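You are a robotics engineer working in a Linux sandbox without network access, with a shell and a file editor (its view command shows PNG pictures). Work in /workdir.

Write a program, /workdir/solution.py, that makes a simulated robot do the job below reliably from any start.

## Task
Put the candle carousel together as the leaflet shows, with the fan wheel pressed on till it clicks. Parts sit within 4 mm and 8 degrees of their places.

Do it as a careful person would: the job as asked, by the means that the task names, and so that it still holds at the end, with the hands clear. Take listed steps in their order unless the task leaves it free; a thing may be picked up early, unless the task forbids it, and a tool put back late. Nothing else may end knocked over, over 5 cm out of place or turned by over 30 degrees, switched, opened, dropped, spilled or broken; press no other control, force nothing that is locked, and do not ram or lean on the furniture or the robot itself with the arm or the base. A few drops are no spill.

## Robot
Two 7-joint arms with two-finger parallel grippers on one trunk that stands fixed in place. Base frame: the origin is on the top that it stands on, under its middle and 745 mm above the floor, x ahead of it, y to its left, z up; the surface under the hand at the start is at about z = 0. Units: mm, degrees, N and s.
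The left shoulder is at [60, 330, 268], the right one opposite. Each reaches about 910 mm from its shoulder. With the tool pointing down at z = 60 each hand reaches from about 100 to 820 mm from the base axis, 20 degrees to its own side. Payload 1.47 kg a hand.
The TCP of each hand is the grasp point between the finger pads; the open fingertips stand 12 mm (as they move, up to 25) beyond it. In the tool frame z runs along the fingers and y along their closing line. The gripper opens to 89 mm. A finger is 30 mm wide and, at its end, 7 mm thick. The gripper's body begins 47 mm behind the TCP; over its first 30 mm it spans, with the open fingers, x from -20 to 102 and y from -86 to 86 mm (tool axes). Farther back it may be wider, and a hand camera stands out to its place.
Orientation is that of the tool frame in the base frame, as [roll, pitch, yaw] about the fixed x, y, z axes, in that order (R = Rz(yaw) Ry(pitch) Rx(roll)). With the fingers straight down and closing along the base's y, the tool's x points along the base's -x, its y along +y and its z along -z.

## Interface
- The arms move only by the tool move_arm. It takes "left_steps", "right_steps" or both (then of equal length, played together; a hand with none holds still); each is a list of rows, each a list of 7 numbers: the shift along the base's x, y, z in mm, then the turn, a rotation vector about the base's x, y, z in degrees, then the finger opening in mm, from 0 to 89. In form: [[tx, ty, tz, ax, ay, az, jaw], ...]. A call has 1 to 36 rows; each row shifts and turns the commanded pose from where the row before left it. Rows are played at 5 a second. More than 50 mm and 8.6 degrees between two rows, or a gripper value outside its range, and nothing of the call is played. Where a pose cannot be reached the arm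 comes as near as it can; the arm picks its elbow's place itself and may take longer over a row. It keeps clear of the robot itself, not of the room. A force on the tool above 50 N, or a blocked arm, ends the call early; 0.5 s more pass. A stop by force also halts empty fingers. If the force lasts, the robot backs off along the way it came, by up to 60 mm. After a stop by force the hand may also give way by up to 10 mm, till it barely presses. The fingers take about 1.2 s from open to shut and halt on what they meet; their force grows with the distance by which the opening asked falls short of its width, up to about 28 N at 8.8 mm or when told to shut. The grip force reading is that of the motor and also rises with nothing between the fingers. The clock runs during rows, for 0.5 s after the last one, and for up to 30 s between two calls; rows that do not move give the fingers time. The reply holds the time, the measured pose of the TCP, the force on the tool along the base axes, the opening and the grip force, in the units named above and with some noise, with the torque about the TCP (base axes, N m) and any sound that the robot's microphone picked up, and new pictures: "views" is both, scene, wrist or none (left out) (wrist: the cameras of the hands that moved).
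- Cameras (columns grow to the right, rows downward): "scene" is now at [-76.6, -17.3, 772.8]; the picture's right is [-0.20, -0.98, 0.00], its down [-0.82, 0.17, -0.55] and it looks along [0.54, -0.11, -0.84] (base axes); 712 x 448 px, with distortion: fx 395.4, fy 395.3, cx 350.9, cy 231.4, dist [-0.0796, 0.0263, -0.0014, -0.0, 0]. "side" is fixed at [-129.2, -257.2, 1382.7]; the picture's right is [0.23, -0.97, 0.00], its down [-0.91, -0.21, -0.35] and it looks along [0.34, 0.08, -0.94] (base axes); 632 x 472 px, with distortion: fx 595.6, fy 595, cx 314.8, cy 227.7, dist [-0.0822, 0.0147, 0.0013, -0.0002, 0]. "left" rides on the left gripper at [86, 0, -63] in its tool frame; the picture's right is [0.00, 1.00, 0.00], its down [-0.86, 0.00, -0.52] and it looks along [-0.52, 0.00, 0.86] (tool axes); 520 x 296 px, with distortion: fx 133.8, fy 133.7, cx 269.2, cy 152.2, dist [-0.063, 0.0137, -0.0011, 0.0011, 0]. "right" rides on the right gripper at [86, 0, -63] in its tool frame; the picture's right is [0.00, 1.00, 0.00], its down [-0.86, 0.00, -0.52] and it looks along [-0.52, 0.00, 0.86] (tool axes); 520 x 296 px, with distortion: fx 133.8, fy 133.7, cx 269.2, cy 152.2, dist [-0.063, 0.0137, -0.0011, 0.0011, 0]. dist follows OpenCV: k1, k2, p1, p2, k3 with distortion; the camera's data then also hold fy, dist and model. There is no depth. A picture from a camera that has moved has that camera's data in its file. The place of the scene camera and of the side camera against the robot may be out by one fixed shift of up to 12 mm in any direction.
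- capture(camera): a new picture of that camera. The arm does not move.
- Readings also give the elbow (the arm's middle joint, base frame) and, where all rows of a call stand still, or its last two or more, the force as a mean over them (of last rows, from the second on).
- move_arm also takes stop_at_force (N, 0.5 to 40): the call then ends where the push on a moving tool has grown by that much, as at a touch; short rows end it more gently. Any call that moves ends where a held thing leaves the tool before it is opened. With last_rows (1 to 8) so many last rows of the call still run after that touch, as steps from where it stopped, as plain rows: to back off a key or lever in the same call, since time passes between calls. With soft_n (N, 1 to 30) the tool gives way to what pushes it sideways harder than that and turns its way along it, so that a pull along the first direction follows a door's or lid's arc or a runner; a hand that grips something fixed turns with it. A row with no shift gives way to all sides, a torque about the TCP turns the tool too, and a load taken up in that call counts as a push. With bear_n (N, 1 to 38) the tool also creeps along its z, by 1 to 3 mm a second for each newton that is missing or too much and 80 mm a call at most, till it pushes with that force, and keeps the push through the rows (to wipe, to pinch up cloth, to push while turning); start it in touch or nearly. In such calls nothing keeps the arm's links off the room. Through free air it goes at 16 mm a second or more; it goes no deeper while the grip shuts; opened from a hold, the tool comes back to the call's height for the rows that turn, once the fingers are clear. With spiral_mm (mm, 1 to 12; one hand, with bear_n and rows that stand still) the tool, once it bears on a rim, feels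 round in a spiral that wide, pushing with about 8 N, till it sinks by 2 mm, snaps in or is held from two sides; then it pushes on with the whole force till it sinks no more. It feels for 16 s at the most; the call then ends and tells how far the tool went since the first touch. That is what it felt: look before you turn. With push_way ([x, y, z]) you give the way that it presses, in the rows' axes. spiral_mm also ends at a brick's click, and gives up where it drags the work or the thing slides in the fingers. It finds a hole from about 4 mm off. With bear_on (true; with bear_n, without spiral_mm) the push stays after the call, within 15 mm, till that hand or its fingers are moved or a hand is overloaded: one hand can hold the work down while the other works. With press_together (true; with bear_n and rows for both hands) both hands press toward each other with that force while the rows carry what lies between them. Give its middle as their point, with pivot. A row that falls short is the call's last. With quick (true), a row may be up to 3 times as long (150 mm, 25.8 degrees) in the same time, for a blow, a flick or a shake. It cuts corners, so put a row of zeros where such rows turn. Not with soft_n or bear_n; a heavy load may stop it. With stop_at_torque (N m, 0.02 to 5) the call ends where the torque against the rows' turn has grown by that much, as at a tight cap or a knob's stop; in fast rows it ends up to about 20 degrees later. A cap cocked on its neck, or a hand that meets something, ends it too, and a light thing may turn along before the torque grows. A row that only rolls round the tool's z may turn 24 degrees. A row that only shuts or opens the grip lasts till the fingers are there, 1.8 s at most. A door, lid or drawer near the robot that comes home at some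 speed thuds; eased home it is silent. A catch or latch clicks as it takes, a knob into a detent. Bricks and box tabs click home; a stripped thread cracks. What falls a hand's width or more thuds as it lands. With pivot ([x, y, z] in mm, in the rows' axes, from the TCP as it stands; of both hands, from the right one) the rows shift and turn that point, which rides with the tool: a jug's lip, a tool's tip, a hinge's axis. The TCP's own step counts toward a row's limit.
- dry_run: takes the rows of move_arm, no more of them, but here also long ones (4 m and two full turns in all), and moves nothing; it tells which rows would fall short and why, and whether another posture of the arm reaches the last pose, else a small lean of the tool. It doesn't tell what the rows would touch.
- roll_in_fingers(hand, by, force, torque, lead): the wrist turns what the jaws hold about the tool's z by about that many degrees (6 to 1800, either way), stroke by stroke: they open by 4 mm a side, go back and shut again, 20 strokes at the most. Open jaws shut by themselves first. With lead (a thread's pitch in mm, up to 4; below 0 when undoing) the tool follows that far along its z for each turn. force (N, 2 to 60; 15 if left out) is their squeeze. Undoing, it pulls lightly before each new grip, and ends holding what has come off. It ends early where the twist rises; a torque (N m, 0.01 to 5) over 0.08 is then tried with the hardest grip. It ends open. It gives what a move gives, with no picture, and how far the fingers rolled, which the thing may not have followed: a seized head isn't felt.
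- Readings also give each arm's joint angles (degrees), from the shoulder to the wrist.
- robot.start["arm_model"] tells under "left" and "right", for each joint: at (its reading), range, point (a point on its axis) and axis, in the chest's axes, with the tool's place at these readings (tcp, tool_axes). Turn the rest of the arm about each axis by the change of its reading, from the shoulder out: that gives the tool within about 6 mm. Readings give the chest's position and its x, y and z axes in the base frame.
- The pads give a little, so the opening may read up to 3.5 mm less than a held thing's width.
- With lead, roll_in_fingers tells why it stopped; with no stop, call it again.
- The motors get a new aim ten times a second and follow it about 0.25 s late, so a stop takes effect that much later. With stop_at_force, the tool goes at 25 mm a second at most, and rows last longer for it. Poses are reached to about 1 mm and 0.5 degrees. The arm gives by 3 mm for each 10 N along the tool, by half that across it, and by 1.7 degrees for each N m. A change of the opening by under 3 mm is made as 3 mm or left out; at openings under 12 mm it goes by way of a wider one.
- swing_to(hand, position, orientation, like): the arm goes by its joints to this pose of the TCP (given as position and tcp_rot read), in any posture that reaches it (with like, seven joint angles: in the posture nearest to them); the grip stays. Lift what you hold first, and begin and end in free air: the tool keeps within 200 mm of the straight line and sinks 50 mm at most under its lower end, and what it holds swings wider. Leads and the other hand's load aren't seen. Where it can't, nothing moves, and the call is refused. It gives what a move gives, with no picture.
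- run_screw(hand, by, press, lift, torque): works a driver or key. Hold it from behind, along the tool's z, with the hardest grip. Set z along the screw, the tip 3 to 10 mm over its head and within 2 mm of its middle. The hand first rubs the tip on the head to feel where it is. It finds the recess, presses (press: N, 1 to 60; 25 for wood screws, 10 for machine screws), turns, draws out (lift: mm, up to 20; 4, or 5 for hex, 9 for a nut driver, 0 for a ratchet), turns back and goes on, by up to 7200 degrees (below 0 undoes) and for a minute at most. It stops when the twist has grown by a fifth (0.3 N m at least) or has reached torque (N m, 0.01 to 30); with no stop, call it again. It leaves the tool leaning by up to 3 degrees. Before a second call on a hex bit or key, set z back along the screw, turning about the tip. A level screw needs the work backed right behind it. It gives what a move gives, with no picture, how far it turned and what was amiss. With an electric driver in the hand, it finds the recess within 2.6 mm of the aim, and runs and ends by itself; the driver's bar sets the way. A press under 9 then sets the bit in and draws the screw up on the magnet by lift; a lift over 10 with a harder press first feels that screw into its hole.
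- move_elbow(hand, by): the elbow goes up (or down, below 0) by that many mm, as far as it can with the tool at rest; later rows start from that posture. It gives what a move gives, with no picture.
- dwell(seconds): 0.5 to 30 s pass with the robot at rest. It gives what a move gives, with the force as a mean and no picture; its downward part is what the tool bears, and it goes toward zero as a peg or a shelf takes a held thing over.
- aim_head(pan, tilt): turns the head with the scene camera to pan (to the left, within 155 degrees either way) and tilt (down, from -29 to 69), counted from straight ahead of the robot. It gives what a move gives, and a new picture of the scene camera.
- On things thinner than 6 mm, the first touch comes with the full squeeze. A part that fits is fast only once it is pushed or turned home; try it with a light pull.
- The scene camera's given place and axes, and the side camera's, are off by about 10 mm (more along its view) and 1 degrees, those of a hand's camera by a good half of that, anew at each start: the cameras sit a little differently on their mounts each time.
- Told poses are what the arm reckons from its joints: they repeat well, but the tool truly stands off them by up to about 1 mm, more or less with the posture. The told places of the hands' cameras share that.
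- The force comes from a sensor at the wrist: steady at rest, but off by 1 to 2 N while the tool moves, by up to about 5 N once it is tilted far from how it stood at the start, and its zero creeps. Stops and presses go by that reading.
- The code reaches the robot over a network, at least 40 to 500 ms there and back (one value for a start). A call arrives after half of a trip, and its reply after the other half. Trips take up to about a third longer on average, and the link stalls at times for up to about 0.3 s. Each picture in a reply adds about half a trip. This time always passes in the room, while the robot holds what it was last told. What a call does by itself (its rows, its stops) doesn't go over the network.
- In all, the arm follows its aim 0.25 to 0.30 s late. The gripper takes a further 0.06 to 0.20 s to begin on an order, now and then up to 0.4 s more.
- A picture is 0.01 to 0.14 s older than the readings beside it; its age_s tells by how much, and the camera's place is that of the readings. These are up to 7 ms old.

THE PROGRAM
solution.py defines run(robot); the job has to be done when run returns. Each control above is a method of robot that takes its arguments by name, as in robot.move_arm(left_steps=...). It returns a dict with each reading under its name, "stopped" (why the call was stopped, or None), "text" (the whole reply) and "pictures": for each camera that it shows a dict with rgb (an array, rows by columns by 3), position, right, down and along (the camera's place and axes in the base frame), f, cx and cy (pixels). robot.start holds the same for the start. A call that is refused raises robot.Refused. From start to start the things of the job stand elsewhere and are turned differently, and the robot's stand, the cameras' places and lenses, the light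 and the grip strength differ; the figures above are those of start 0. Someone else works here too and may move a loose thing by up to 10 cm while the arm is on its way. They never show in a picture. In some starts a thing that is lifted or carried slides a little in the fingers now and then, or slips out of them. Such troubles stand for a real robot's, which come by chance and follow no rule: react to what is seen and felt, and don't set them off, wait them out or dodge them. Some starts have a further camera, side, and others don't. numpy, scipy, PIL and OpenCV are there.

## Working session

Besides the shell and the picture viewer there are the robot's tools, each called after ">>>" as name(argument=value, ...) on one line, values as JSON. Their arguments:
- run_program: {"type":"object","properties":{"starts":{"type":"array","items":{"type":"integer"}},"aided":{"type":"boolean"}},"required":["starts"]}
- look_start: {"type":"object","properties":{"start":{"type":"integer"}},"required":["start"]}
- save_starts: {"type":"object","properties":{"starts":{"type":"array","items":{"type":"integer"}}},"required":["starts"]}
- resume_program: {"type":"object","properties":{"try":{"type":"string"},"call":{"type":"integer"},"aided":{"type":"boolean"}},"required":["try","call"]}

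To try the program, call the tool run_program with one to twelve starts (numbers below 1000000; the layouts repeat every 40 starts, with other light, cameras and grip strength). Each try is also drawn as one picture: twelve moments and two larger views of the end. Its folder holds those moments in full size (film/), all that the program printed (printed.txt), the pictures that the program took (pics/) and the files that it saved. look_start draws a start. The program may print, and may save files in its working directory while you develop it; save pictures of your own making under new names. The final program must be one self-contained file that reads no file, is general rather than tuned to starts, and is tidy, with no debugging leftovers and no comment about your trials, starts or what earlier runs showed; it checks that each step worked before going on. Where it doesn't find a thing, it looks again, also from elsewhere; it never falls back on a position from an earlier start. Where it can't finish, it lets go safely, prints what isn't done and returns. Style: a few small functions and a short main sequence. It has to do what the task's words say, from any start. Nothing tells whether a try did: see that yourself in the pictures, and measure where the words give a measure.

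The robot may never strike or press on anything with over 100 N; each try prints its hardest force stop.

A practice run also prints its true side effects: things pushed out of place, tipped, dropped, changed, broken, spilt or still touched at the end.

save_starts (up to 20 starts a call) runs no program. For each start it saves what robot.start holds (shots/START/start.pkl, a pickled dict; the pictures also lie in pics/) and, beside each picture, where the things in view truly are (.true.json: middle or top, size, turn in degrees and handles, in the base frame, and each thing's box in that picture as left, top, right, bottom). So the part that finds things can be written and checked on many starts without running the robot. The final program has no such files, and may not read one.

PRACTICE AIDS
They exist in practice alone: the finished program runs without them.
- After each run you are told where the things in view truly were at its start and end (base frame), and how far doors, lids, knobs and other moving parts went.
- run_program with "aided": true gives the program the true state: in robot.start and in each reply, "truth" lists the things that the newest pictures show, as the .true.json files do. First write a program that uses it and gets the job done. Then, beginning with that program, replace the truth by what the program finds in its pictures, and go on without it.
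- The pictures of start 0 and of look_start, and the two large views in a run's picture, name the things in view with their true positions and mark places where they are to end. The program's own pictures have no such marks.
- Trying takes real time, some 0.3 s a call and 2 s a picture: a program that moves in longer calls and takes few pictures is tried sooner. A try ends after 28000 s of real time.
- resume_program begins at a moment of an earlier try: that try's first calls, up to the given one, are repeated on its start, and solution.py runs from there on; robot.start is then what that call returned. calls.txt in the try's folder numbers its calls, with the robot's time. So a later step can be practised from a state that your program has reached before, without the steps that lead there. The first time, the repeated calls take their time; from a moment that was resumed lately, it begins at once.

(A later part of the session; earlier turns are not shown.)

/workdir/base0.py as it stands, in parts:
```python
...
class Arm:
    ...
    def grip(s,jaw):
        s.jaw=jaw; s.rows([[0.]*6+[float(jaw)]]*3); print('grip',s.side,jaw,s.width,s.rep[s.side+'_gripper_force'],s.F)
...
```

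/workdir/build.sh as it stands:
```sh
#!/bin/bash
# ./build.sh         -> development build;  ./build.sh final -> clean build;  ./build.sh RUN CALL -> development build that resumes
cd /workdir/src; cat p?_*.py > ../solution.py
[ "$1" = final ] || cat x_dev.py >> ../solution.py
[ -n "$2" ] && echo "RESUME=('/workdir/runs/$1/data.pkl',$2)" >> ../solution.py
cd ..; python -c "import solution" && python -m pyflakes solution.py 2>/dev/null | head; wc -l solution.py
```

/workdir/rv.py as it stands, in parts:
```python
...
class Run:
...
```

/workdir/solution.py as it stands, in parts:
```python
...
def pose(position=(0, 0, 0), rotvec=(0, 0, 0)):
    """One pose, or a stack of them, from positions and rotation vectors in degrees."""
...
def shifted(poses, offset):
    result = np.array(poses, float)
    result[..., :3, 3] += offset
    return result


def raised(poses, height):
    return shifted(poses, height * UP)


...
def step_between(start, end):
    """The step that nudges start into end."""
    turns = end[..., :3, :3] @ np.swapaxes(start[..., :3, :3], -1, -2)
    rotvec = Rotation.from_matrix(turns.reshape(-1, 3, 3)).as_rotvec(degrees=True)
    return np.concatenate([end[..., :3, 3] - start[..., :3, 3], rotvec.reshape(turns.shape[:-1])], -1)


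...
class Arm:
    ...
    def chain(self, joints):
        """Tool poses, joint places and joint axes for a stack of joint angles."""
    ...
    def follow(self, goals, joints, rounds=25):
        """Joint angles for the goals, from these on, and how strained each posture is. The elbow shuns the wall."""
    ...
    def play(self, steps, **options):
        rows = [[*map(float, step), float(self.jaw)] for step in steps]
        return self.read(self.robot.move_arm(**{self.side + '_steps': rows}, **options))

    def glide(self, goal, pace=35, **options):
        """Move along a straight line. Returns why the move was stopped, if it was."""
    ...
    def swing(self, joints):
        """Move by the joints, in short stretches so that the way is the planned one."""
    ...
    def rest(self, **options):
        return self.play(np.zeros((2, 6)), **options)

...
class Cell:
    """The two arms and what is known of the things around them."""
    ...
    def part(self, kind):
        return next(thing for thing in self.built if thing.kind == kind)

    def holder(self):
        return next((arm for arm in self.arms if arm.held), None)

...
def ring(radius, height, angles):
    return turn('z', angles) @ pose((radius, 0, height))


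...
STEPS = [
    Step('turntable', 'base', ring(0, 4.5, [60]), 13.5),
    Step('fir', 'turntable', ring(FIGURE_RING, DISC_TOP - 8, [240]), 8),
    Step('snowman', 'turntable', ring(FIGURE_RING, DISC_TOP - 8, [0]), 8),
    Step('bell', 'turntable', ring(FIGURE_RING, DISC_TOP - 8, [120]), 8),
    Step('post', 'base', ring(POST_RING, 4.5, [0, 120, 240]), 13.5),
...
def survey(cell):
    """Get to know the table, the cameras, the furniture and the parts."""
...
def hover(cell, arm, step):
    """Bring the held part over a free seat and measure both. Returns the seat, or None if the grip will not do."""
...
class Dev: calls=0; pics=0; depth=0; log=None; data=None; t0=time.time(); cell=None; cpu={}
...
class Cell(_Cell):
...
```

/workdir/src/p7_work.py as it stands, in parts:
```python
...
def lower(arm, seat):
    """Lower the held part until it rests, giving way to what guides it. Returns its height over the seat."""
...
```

>>> resume_program(try="017_start1", call=284)

```text
start 1: the program ran to its end; ended at 632 s after 37 calls; force stops 0; side effects: cc post0 is still touched; picture: runs/019_start1/film.png
truly, at the start (base frame, mm): carousel base middle [270.0, -97.0, 9.0], turned -88.0 degrees; red turntable middle [558.0, 190.0, 80.0], turned -94.0 degrees; wooden fir middle [156.0, 83.0, 10.0], turned 99.0 degrees; wooden snowman middle [463.0, -26.0, 28.0], turned -64.0 degrees; wooden bell middle [302.0, 292.0, 25.0], turned -58.0 degrees; turned post middle [450.0, 175.0, 71.0], turned -90.0 degrees; red candle middle [318.0, 55.0, 41.0], turned -90.0 degrees; turned post middle [420.0, 230.0, 71.0], turned -90.0 degrees; red candle middle [318.0, 115.0, 41.0], turned -90.0 degrees; turned post middle [385.0, 175.0, 71.0], turned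 -90.0 degrees; red candle middle [318.0, 175.0, 41.0], turned -90.0 degrees; green crown piece middle [297.0, -303.0, 31.0], turned -30.0 degrees; fan vane middle [175.0, -493.0, 9.0], turned -85.0 degrees; fan vane middle [294.0, -452.0, 29.0], turned 90.0 degrees; fan vane middle [338.0, -452.0, 29.0], turned 90.0 degrees; fan vane middle [582.0, -486.0, 9.0], turned 6.0 degrees
truly, at the end (base frame, mm): carousel base middle [270.0, -97.0, 9.0], turned -88.0 degrees; red turntable middle [270.0, -97.0, 84.0], turned 151.0 degrees; wooden fir middle [279.0, -115.0, 57.0], turned -35.0 degrees; wooden snowman middle [285.0, -70.0, 53.0], turned -179.0 degrees; wooden bell middle [239.0, -97.0, 49.0], turned 76.0 degrees; turned post middle [334.0, -97.0, 108.0], turned -85.0 degrees; red candle middle [318.0, 55.0, 41.0], turned -90.0 degrees; turned post middle [420.0, 230.0, 71.0], turned -90.0 degrees; red candle middle [318.0, 115.0, 41.0], turned -90.0 degrees; turned post middle [385.0, 175.0, 71.0], turned -90.0 degrees; red candle middle [318.0, 175.0, 41.0], turned -90.0 degrees; green crown piece middle [297.0, -303.0, 31.0], turned -30.0 degrees; fan vane middle [175.0, -493.0, 9.0], turned -85.0 degrees; fan vane middle [294.0, -452.0, 29.0], turned 90.0 degrees; fan vane middle [338.0, -452.0, 29.0], turned 90.0 degrees; fan vane middle [582.0, -486.0, 9.0], turned 6.0 degrees
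(0, 0, 0) 1 err [ 0.   0.  -0.1] rot [0. 0. 0.] F [ 0.   0.4 -0.5]
(0, 0, 0) 1 err [ 0.   0.  -0.1] rot [0. 0. 0.] F [-0.1  0.4 -0.3]
(0.3, 0, 0) 1 err [-0.3  0.  -0.1] rot [0. 0. 0.] F [ 0.   0.5 -0.3]
(0.3, 0, 0) 1 err [-0.6  0.  -0.1] rot [0. 0. 0.] F [ 0.   0.4 -0.4]
(0.3, 0, 0) 1 err [ 0.2  0.2 -0.3] rot [0. 0. 0.] F [ 0.   0.4 -0.3]
(1, 0, 0) 1 err [-0.1 -0.2 -0.2] rot [0. 0. 0.] F [ 0.1  0.6 -0.3]
(0, 0, 0) 1 err [-0.2 -0.3 -0.1] rot [0. 0. 0.] F [ 0.1  0.6 -0.2]
(-0.3, 0, 0) 1 err [ 0.1 -0.3 -0.1] rot [0. 0. 0.] F [-0.1  0.6 -0.1]
(-0.3, 0, 0) 1 err [-0.5 -0.2 -0.4] rot [0. 0. 0.] F [-0.1  0.5 -0.3]
(-1, 0, 0) 1 err [-0.4 -0.2 -0.2] rot [0. 0. 0.] F [ 0.   0.6 -0.4]
(0, 0.5, 0) 1 err [-0.4 -0.6 -0.3] rot [0. 0. 0.] F [ 0.1  0.6 -0.3]
(0, 0.5, 0) 1 err [-0.3  0.1 -0.4] rot [0. 0. 0.] F [ 0.3  0.6 -0.5]
(0, -0.5, 0) 1 err [-0.4  0.6 -0.5] rot [0. 0. 0.] F [ 0.2  0.4 -0.4]
(0, -0.5, 0) 1 err [-0.4  0.1 -0.7] rot [0. 0. 0.] F [ 0.4  0.5 -0.3]
(0, 0, -1) 1 err [-0.3  0.1  0.5] rot [0. 0. 0.] F [ 0.3  0.7 -0.5]
(0, 0, -1) 1 err [-0.4  0.2  0.2] rot [0. 0. 0.] F [ 0.2  0.7 -0.3]
(0, 0, -3) 1 err [-0.2  0.  -0.3] rot [0. 0. 0.] F [ 0.   0.6 -0.1]
(0, 0, 0) 1 err [-0.2  0.  -0.1] rot [0. 0. 0.] F [ 0.1  0.7 -0.3]
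(0, 0, -3) 1 err [-0.4  0.  -0.5] rot [0. 0. 0.] F [0.  0.7 0. ]
(0, 0, 3) 1 err [-0.3 -0.2  0. ] rot [0. 0. 0.] F [ 0.1  0.6 -0.4]
(0, 0, 3) 1 err [-0.3  0.1 -0.3] rot [0. 0. 0.] F [ 0.2  0.5 -0.2]
(0, 0, -3) 1 err [-0.2  0.  -0.5] rot [0. 0. 0.] F [ 0.   0.7 -0.2]
(0, 0, -3) 1 err [-0.3  0.3 -0.3] rot [0. 0. 0.] F [ 0.   0.6 -0.2]
(0, 0, 10) 2 err [-0.6  0.1 -0.1] rot [0. 0. 0.] F [ 0.   0.5 -0.4]
(0, 0, 0) 3 err [-0.6  0.1  0.2] rot [0. 0. 0.] F [ 0.2  0.7 -0.3]
(0, 0, -6) 4 stop_at_force err [ 0.2 -0.2 -0.2] rot [0. 0. 0.] F [-0.1  0.5 -0.3]
(0, 0, 0) 3 err [ 0.2 -0.2  0. ] rot [0. 0. 0.] F [ 0.   0.5 -0.2]
(0, 0, -6) 4 stop_at_force err [-0.3  0.  -0.1] rot [0. 0. 0.] F [ 0.1  0.5 -0.4]
(0, 0, 0) 3 err [-0.2  0.  -0.1] rot [0. 0. 0.] F [-0.1  0.6 -0.1]
(0, 0, 10) 2 err [ 0.   0.2 -0.5] rot [0. 0. 0.] F [ 0.   0.5 -0.3]
(0, 0, -6) 12 stop_at_force err [-0.3 -0.1  0.4] rot [0. 0. 0.] F [-0.1  0.5 -0.1]
(0, 0, 0) 3 err [-0.3 -0.1  0.5] rot [0. 0. 0.] F [0.  0.2 0. ]
calls 321 pics 1 real 21 cpu 1 built 4
```

```bash
cd /workdir; export OMP_NUM_THREADS=1; cat > src/x_ins.py <<'E'

def _run(robot):
    cell=Cell(robot); survey(cell); arm=cell.holder(); part=arm.held; step=[s for s in STEPS if s.kind==part.kind][0]
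    seat=hover(cell,arm,step)
    np.set_printoptions(precision=2)
    def probe(name,T0):
        E=[]; cum=0
        for d in (6,-3,4,-3,4,-3,4,-3):
            cum+=d; arm.play([[0,0,d,0,0,0]]); E.append(step_between(raised(T0,cum),arm.tool))
        print(name,'mean',np.mean(E,0),'sd',np.std(E,0))
    for k in range(2):
        goal=shifted(seat,(5*k,3,60))@arm.grip.tool; q=arm.follow(goal[None],arm.joints[None],12)[0][0]; arm.swing(q); given=arm.chain(q[None])[0][0]
        print('meas-given',step_between(given,arm.tool)); probe('swing: vs given',given)
    for k,opt in enumerate([dict(stop_at_force=3)]*3+[dict(bear_n=5,soft_n=2,push_way=[0,0,-1])]*3):
        off=ring(3,0,120*k)[:3,3]
        arm.glide(shifted(seat,off+(0,0,17))@arm.grip.tool); arm.rest(); f0,m0=arm.force,np.array(Dev.last['left_moment'])
        if k<3: arm.glide(raised(arm.tool,-8),pace=1,**opt)
        else: arm.play(np.zeros((8,6)),**opt)
        T=arm.tool; print(Dev.last['stopped'] if k==0 else '','h %.1f'%(part.pose[2,3]-seat[2,3]),'F',arm.force-f0)
        arm.rest(); print('  off',off,'F',arm.force-f0,'M',np.array(Dev.last['left_moment'])-m0,'lever',part.pose[:3,3]-arm.tool[:3,3]); probe('  after: vs measured',T)
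    print(Dev.last['text'][:900])
E
./build.sh 017_start1 284; cat src/x_ins.py >> solution.py
```

```text
1557 solution.py
```

>>> resume_program(try="017_start1", call=284)

```text
start 1: the program ran to its end; ended at 691 s after 94 calls; force stops 0; side effects: cc post0 is still touched; picture: runs/020_start1/film.png
truly, at the start (base frame, mm): carousel base middle [270.0, -97.0, 9.0], turned -88.0 degrees; red turntable middle [558.0, 190.0, 80.0], turned -94.0 degrees; wooden fir middle [156.0, 83.0, 10.0], turned 99.0 degrees; wooden snowman middle [463.0, -26.0, 28.0], turned -64.0 degrees; wooden bell middle [302.0, 292.0, 25.0], turned -58.0 degrees; turned post middle [450.0, 175.0, 71.0], turned -90.0 degrees; red candle middle [318.0, 55.0, 41.0], turned -90.0 degrees; turned post middle [420.0, 230.0, 71.0], turned -90.0 degrees; red candle middle [318.0, 115.0, 41.0], turned -90.0 degrees; turned post middle [385.0, 175.0, 71.0], turned -90.0 degrees; red candle middle [318.0, 175.0, 41.0], turned -90.0 degrees; green crown piece middle [297.0, -303.0, 31.0], turned -30.0 degrees; fan vane middle [175.0, -493.0, 9.0], turned -85.0 degrees; fan vane middle [294.0, -452.0, 29.0], turned 90.0 degrees; fan vane middle [338.0, -452.0, 29.0], turned 90.0 degrees; fan vane middle [582.0, -486.0, 9.0], turned 6.0 degrees
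truly, at the end (base frame, mm): carousel base middle [270.0, -97.0, 9.0], turned -88.0 degrees; red turntable middle [270.0, -97.0, 84.0], turned 151.0 degrees; wooden fir middle [279.0, -115.0, 57.0], turned -35.0 degrees; wooden snowman middle [285.0, -70.0, 53.0], turned -179.0 degrees; wooden bell middle [239.0, -97.0, 49.0], turned 76.0 degrees; turned post middle [331.0, -96.0, 84.0], turned -84.0 degrees; red candle middle [318.0, 55.0, 41.0], turned -90.0 degrees; turned post middle [420.0, 230.0, 71.0], turned -90.0 degrees; red candle middle [318.0, 115.0, 41.0], turned -90.0 degrees; turned post middle [385.0, 175.0, 71.0], turned -90.0 degrees; red candle middle [318.0, 175.0, 41.0], turned -90.0 degrees; green crown piece middle [297.0, -303.0, 31.0], turned -30.0 degrees; fan vane middle [175.0, -493.0, 9.0], turned -85.0 degrees; fan vane middle [294.0, -452.0, 29.0], turned 90.0 degrees; fan vane middle [338.0, -452.0, 29.0], turned 90.0 degrees; fan vane middle [582.0, -486.0, 9.0], turned 6.0 degrees
 [ 0.05  0.4  -0.02  0.05  0.13 -0.05] sd [0.18 0.11 0.36 0.04 0.01 0.01]
meas-given [-0.03  0.59 -0.22 -0.02  0.18 -0.04]
swing: vs given mean [-0.1   0.06 -0.08  0.03  0.12 -0.05] sd [0.17 0.15 0.33 0.06 0.02 0.01]
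stopped in row 7 (left hand): the force on the tool changed by as much as was asked; the commanded pose now lies on the row's line, as far along as the tool got h 14.2 F [ 0.  -0.1  0.9]
  off [3. 0. 0.] F [-0.1  0.1  0.6] M [ 0.01 -0.01  0.  ] lever [  -1.97    2.19 -119.41]
  after: vs measured mean [-0.17 -0.04 -0.14 -0.05 -0.02  0.01] sd [0.16 0.15 0.38 0.06 0.02 0.01]
 h 14.2 F [0.1 0.2 0.8]
  off [-1.5  2.6  0. ] F [0.1 0.3 0.6] M [-0.02  0.02  0.01] lever [  -0.86    2.07 -119.43]
  after: vs measured mean [-0.09  0.15 -0.02  0.01 -0.01 -0.  ] sd [0.18 0.23 0.35 0.03 0.02 0.01]
 h 14.2 F [ 0.1 -0.2  0.4]
  off [-1.5 -2.6  0. ] F [0.1 0.  0.3] M [0.02 0.01 0.  ] lever [  -1.99    2.17 -119.41]
  after: vs measured mean [-0.1   0.13 -0.17  0.07  0.02 -0.01] sd [0.24 0.21 0.23 0.07 0.02 0.01]
 h 14.2 F [0.  0.2 5.4]
  off [ 3. -0.  0.] F [-0.1  0.2  5.2] M [ 0.05  0.   -0.01] lever [  -1.7     1.81 -119.42]
  after: vs measured mean [-0.75  0.56 -2.57  0.12  0.1  -0.01] sd [0.17 0.16 0.37 0.06 0.03 0.01]
 h 13.8 F [-0.3  0.5  5.2]
  off [-1.5  2.6  0. ] F [-0.1  0.4  5. ] M [0.07 0.04 0.  ] lever [  -1.7     1.81 -119.42]
  after: vs measured mean [-0.76  0.7  -2.8   0.12  0.08 -0.01] sd [0.38 0.26 0.21 0.05 0.04 0.01]
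 h 13.9 F [0.2 0.  3.3]
  off [-1.5 -2.6  0. ] F [0.3 0.  3.5] M [0.01 0.   0.02] lever [  -1.7     1.81 -119.42]
  after: vs measured mean [-0.59  0.5  -2.26  0.11  0.11 -0.01] sd [0.11 0.11 0.34 0.07 0.02 0.01]
clock: 690.8
left_position: [335.6, -98.5, 141.2]
left_tcp_rot: [-179.9, 10.0, -27.8]
left_wrist_force: [-0.1, 0.5, 0.0]
left_moment: [-0.06, -0.02, -0.01]
left_gripper_width: 17.9
left_gripper_force: 28.3
left_joint angles: [51.0, 19.4, 4.9, 105.3, 3.3, 64.3, 26.3]
left_elbow: [148.9, 212.9, 527.1]
right_position: [270.1, -539.2, 399.6]
right_tcp_rot: [180.0, -0.1, 0.0]
right_wrist_force: [0.3, 0.0, 0.4]
right_moment: [0.0, 0.05, 0.01]
right_gripper_width: 27.5
right_gripper_force: 0.1
right_joint angles: [-43.8, -32.9, -0.7, 118.5, -0.3, 94.4, -44.5]
right_elbow: [-22.9, -250.9, 543.1]
left joints allow a turn about the tool's z of: [210.0, -160.0]
chest position: [-0.1, -0.2, 268.0]
chest axes: [[1.0, 0.0, 0.0], [0.0, 1.0, 0.0], [0.0, 0.0, 1.0]]
head pan, tilt: [-7.4, 58.6]
calls 378 pics 1 real 67 cpu 1 built 4
```

```bash
cd /workdir; export OMP_NUM_THREADS=1
grep -n "mount bell" runs/017_start0/trace.txt | head -3; awk '/mount bell/{f=1} /mount post/{f=0} f' runs/017_start0/trace.txt | grep -vE "picture|fit measure" | sed -E 's/ +/ /g; s/\[ /[/g' | cut -c1-420 | head -30; grep -m2 -E "find .*->" runs/017_start0/trace.txt | sed -E 's/ +/ /g; s/.*->//' | cut -c1-1200; python - <<'E'
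from rv import *
R=Run('017_start0')
for k in (1,40,50):
  print([(t['name'],t['centre'],t['tilt']) for t in R.pics[k][7] if 'bell' in t['name']])
E
```

```text
227: 340  497 mount bell
263: 409  610 mount bell
 340 497 mount bell
 340 497 locate bell
 340 497 look_closer bell[369.7 -125.7 6.8 -3.3 6.4 142.1] s0.41
 349 506 find bell robot[0. 0. 0. 0. 0. 0.] s1.00 rack[405.7 -437.7 -0. 0. -0. 0.8] s0.24 tray[400.8 191.7 -0. -0. 0. -0.2] s0.32 leaflet[551.8 -117. -0. -0. -0. 0.3] s0.43 stand[551.8 -117. -0. -0. -0. 0.3] s1.00 base[323.7 -54.9 0. 0. -0. 1.6] s0.68 turntable[323.7 -54.9 4.5 -0. -0. 59.8] s1.00 fir[338.8 -81.4 25. 0. 0. -60.2] s1.00 snowman[339. -28.5 25. -0. -0. 59.8] s1.00 vane[517.4 -436.8 16.2 -1.7 -1. 90.9] s0
 380 537 find_parts 
 380 556 find robot[0. 0. 0. 0. 0. 0.] s1.00 rack[405.7 -437.7 -0. 0. -0. 0.8] s0.24 tray[400.8 191.7 -0. -0. 0. -0.2] s0.32 leaflet[551.8 -117. -0. -0. -0. 0.3] s0.43 stand[551.8 -117. -0. -0. -0. 0.3] s1.00 base[323.7 -54.9 0. 0. -0. 1.6] s0.68 turntable[323.7 -54.9 4.5 -0. -0. 59.8] s1.00 fir[338.8 -81.4 25. 0. 0. -60.2] s1.00 snowman[339. -28.5 25. -0. -0. 59.8] s1.00 -690.00 740.00 570.00 -> vane[341.1 -439.8 17
 409 592 find_parts 
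 409 610 find robot[0. 0. 0. 0. 0. 0.] s1.00 rack[405.7 -437.7 -0. 0. -0. 0.8] s0.24 tray[400.8 191.7 -0. -0. 0. -0.2] s0.32 leaflet[551.8 -117. -0. -0. -0. 0.3] s0.43 stand[551.8 -117. -0. -0. -0. 0.3] s1.00 base[323.7 -54.9 0. 0. -0. 1.6] s0.68 turntable[323.7 -54.9 4.5 -0. -0. 59.8] s1.00 fir[338.8 -81.4 25. 0. 0. -60.2] s1.00 snowman[339. -28.5 25. -0. -0. 59.8] s1.00 -690.00 740.00 570.00 -> vane[384.7 -439. 17.
 409 610 !! locate no bell is to be seen
 409 610 !! mount no bell is to be seen
 409 610 mount bell
 409 610 locate bell
 439 646 find_parts 
 439 664 find robot[0. 0. 0. 0. 0. 0.] s1.00 rack[405.7 -437.7 -0. 0. -0. 0.8] s0.24 tray[400.8 191.7 -0. -0. 0. -0.2] s0.32 leaflet[551.8 -117. -0. -0. -0. 0.3] s0.43 stand[551.8 -117. -0. -0. -0. 0.3] s1.00 base[323.7 -54.9 0. 0. -0. 1.6] s0.68 turntable[323.7 -54.9 4.5 -0. -0. 59.8] s1.00 fir[338.8 -81.4 25. 0. 0. -60.2] s1.00 snowman[339. -28.5 25. -0. -0. 59.8] s1.00 -690.00 740.00 570.00 -> vane[341. -439.6 17.
 439 664 look_closer bell[364.5 19.5 9.4 -4.4 0.3 147.5] s0.30
 447 679 find bell robot[0. 0. 0. 0. 0. 0.] s1.00 rack[405.7 -437.7 -0. 0. -0. 0.8] s0.24 tray[400.8 191.7 -0. -0. 0. -0.2] s0.32 leaflet[551.8 -117. -0. -0. -0. 0.3] s0.43 stand[551.8 -117. -0. -0. -0. 0.3] s1.00 base[323.7 -54.9 0. 0. -0. 1.6] s0.68 turntable[323.7 -54.9 4.5 -0. -0. 59.8] s1.00 fir[338.8 -81.4 25. 0. 0. -60.2] s1.00 snowman[339. -28.5 25. -0. -0. 59.8] s1.00 vane[341. -439.6 17. -0.8 -0.6 90.8] s0.
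 478 707 find_parts 
 478 725 find robot[0. 0. 0. 0. 0. 0.] s1.00 rack[405.7 -437.7 -0. 0. -0. 0.8] s0.24 tray[400.8 191.7 -0. -0. 0. -0.2] s0.32 leaflet[551.8 -117. -0. -0. -0. 0.3] s0.43 stand[551.8 -117. -0. -0. -0. 0.3] s1.00 base[323.7 -54.9 0. 0. -0. 1.6] s0.68 turntable[323.7 -54.9 4.5 -0. -0. 59.8] s1.00 fir[338.8 -81.4 25. 0. 0. -60.2] s1.00 snowman[339. -28.5 25. -0. -0. 59.8] s1.00 -690.00 740.00 570.00 -> vane[341.2 -439.8 17
 478 725 look_closer bell[253.3 137.4 1.5 10.9 -7.1 108.8] s0.48
 487 739 find bell robot[0. 0. 0. 0. 0. 0.] s1.00 rack[405.7 -437.7 -0. 0. -0. 0.8] s0.24 tray[400.8 191.7 -0. -0. 0. -0.2] s0.32 leaflet[551.8 -117. -0. -0. -0. 0.3] s0.43 stand[551.8 -117. -0. -0. -0. 0.3] s1.00 base[323.7 -54.9 0. 0. -0. 1.6] s0.68 turntable[323.7 -54.9 4.5 -0. -0. 59.8] s1.00 fir[338.8 -81.4 25. 0. 0. -60.2] s1.00 snowman[339. -28.5 25. -0. -0. 59.8] s1.00 vane[341.2 -439.8 17.5 -2.2 -0.2 90.7] s
 487 739 levelled bell[255.7 137.4 -0.8 1.1 -2.3 -19.8] s0.65 -> bell[254.9 137. -0.2 0. -0. -20.2] s0.65
 487 739 -> bell[254.9 137. -0.2 0. -0. -20.2] s0.65
 487 739 -> bell[254.9 137. -0.2 0. -0. -20.2] s0.65
 487 739 is_seated bell[254.9 137. -0.2 0. -0. -20.2] s0.65 bell -> False
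 487 739 pick_up bell[254.9 137. -0.2 0. -0. -20.2] s0.65 bell
 487 746 plan_pick bell[254.9 137. -0.2 0. -0. -20.2] s0.65 bell -> cost 3.1 w19 tip[2.3 -0. 18.7] z[-0.3 -0. -0.9] lean 20 L
 487 746 take L bell[254.9 137. -0.2 0. -0. -20.2] s0.65 cost 3.1 w19 tip[2.3 -0. 18.7] z[-0.3 -0. -0.9] lean 20
 492 752 fit take [0.4 -0.6 0. -0. -0. -0.2] 0.46
 497 756 hold L w19.2 [0.4 -0.6 0. 0. -0. -152.5]
 498 758 hover L bell
 vane[ 517.4 -436.8 16.2 -1.7 -1. 90.9] s0.89 vane[ 341.1 -439.7 17.7 -2. -0.1 90.7] s0.88 vane[ 560.1 -418.7 9.9 -78.4 -0.7 -35.2] s0.80 vane[ 376.5 -483.3 6.7 -76.8 -1.7 -80.6] s0.79 crown[ 333.3 -254.4 37.1 0.8 -0.5 -59.3] s0.79 fir[ 260.4 91.9 -0.3 -0.5 0.6 -173.8] s0.78 vane[ 219.5 -396.9 7.6 -76.2 0.3 -117.1] s0.75 wheel[ 463.5 -247.5 45.9 -0.4 -0.7 150.5] s0.72 post[471.4 278.5 7.7 0.3 -0.5 -1.5] s0.72 post[501.1 222.4 7.5 -0.4 -0.3 9.4] s0.71 candle[370.5 103.7 2.4 -0.9 -1.7 42.9] s0.71 candle[369.4 164. 5.4 1.1 1.1 -79.1] s0.69 candle[368.2 223.4 2. -0.1 0.4 -57.4] s0.67 snowman[366.2 317.7 1.7 -0.5 -0.7 126.1] s0.67 finial[ 249.6 136.7 0.2 -8.6 -2.9 -112.5] s0.66 post[ 435.5 221.6 8.4 0.7 -0.4 -159.8] s0.65 vane[ 383.6 -443.7 18. 2.2 0.2 90.4] s0.69 turntable[470.8 128.3 6.7 -0.1 0.3 179.7] s0.55 bell[ 369.7 -125.7 6.8 -3.3 6.4 142.1] s0.41
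 turntable[470.5 128.7 7.3 0.1 -0.3 -60. ] s0.51
[('wooden bell', [254.0, 138.0, 25.0], 0)]
[('wooden bell', [254.0, 138.0, 25.0], 0)]
[('wooden bell', [254.0, 138.0, 25.0], 0)]
```

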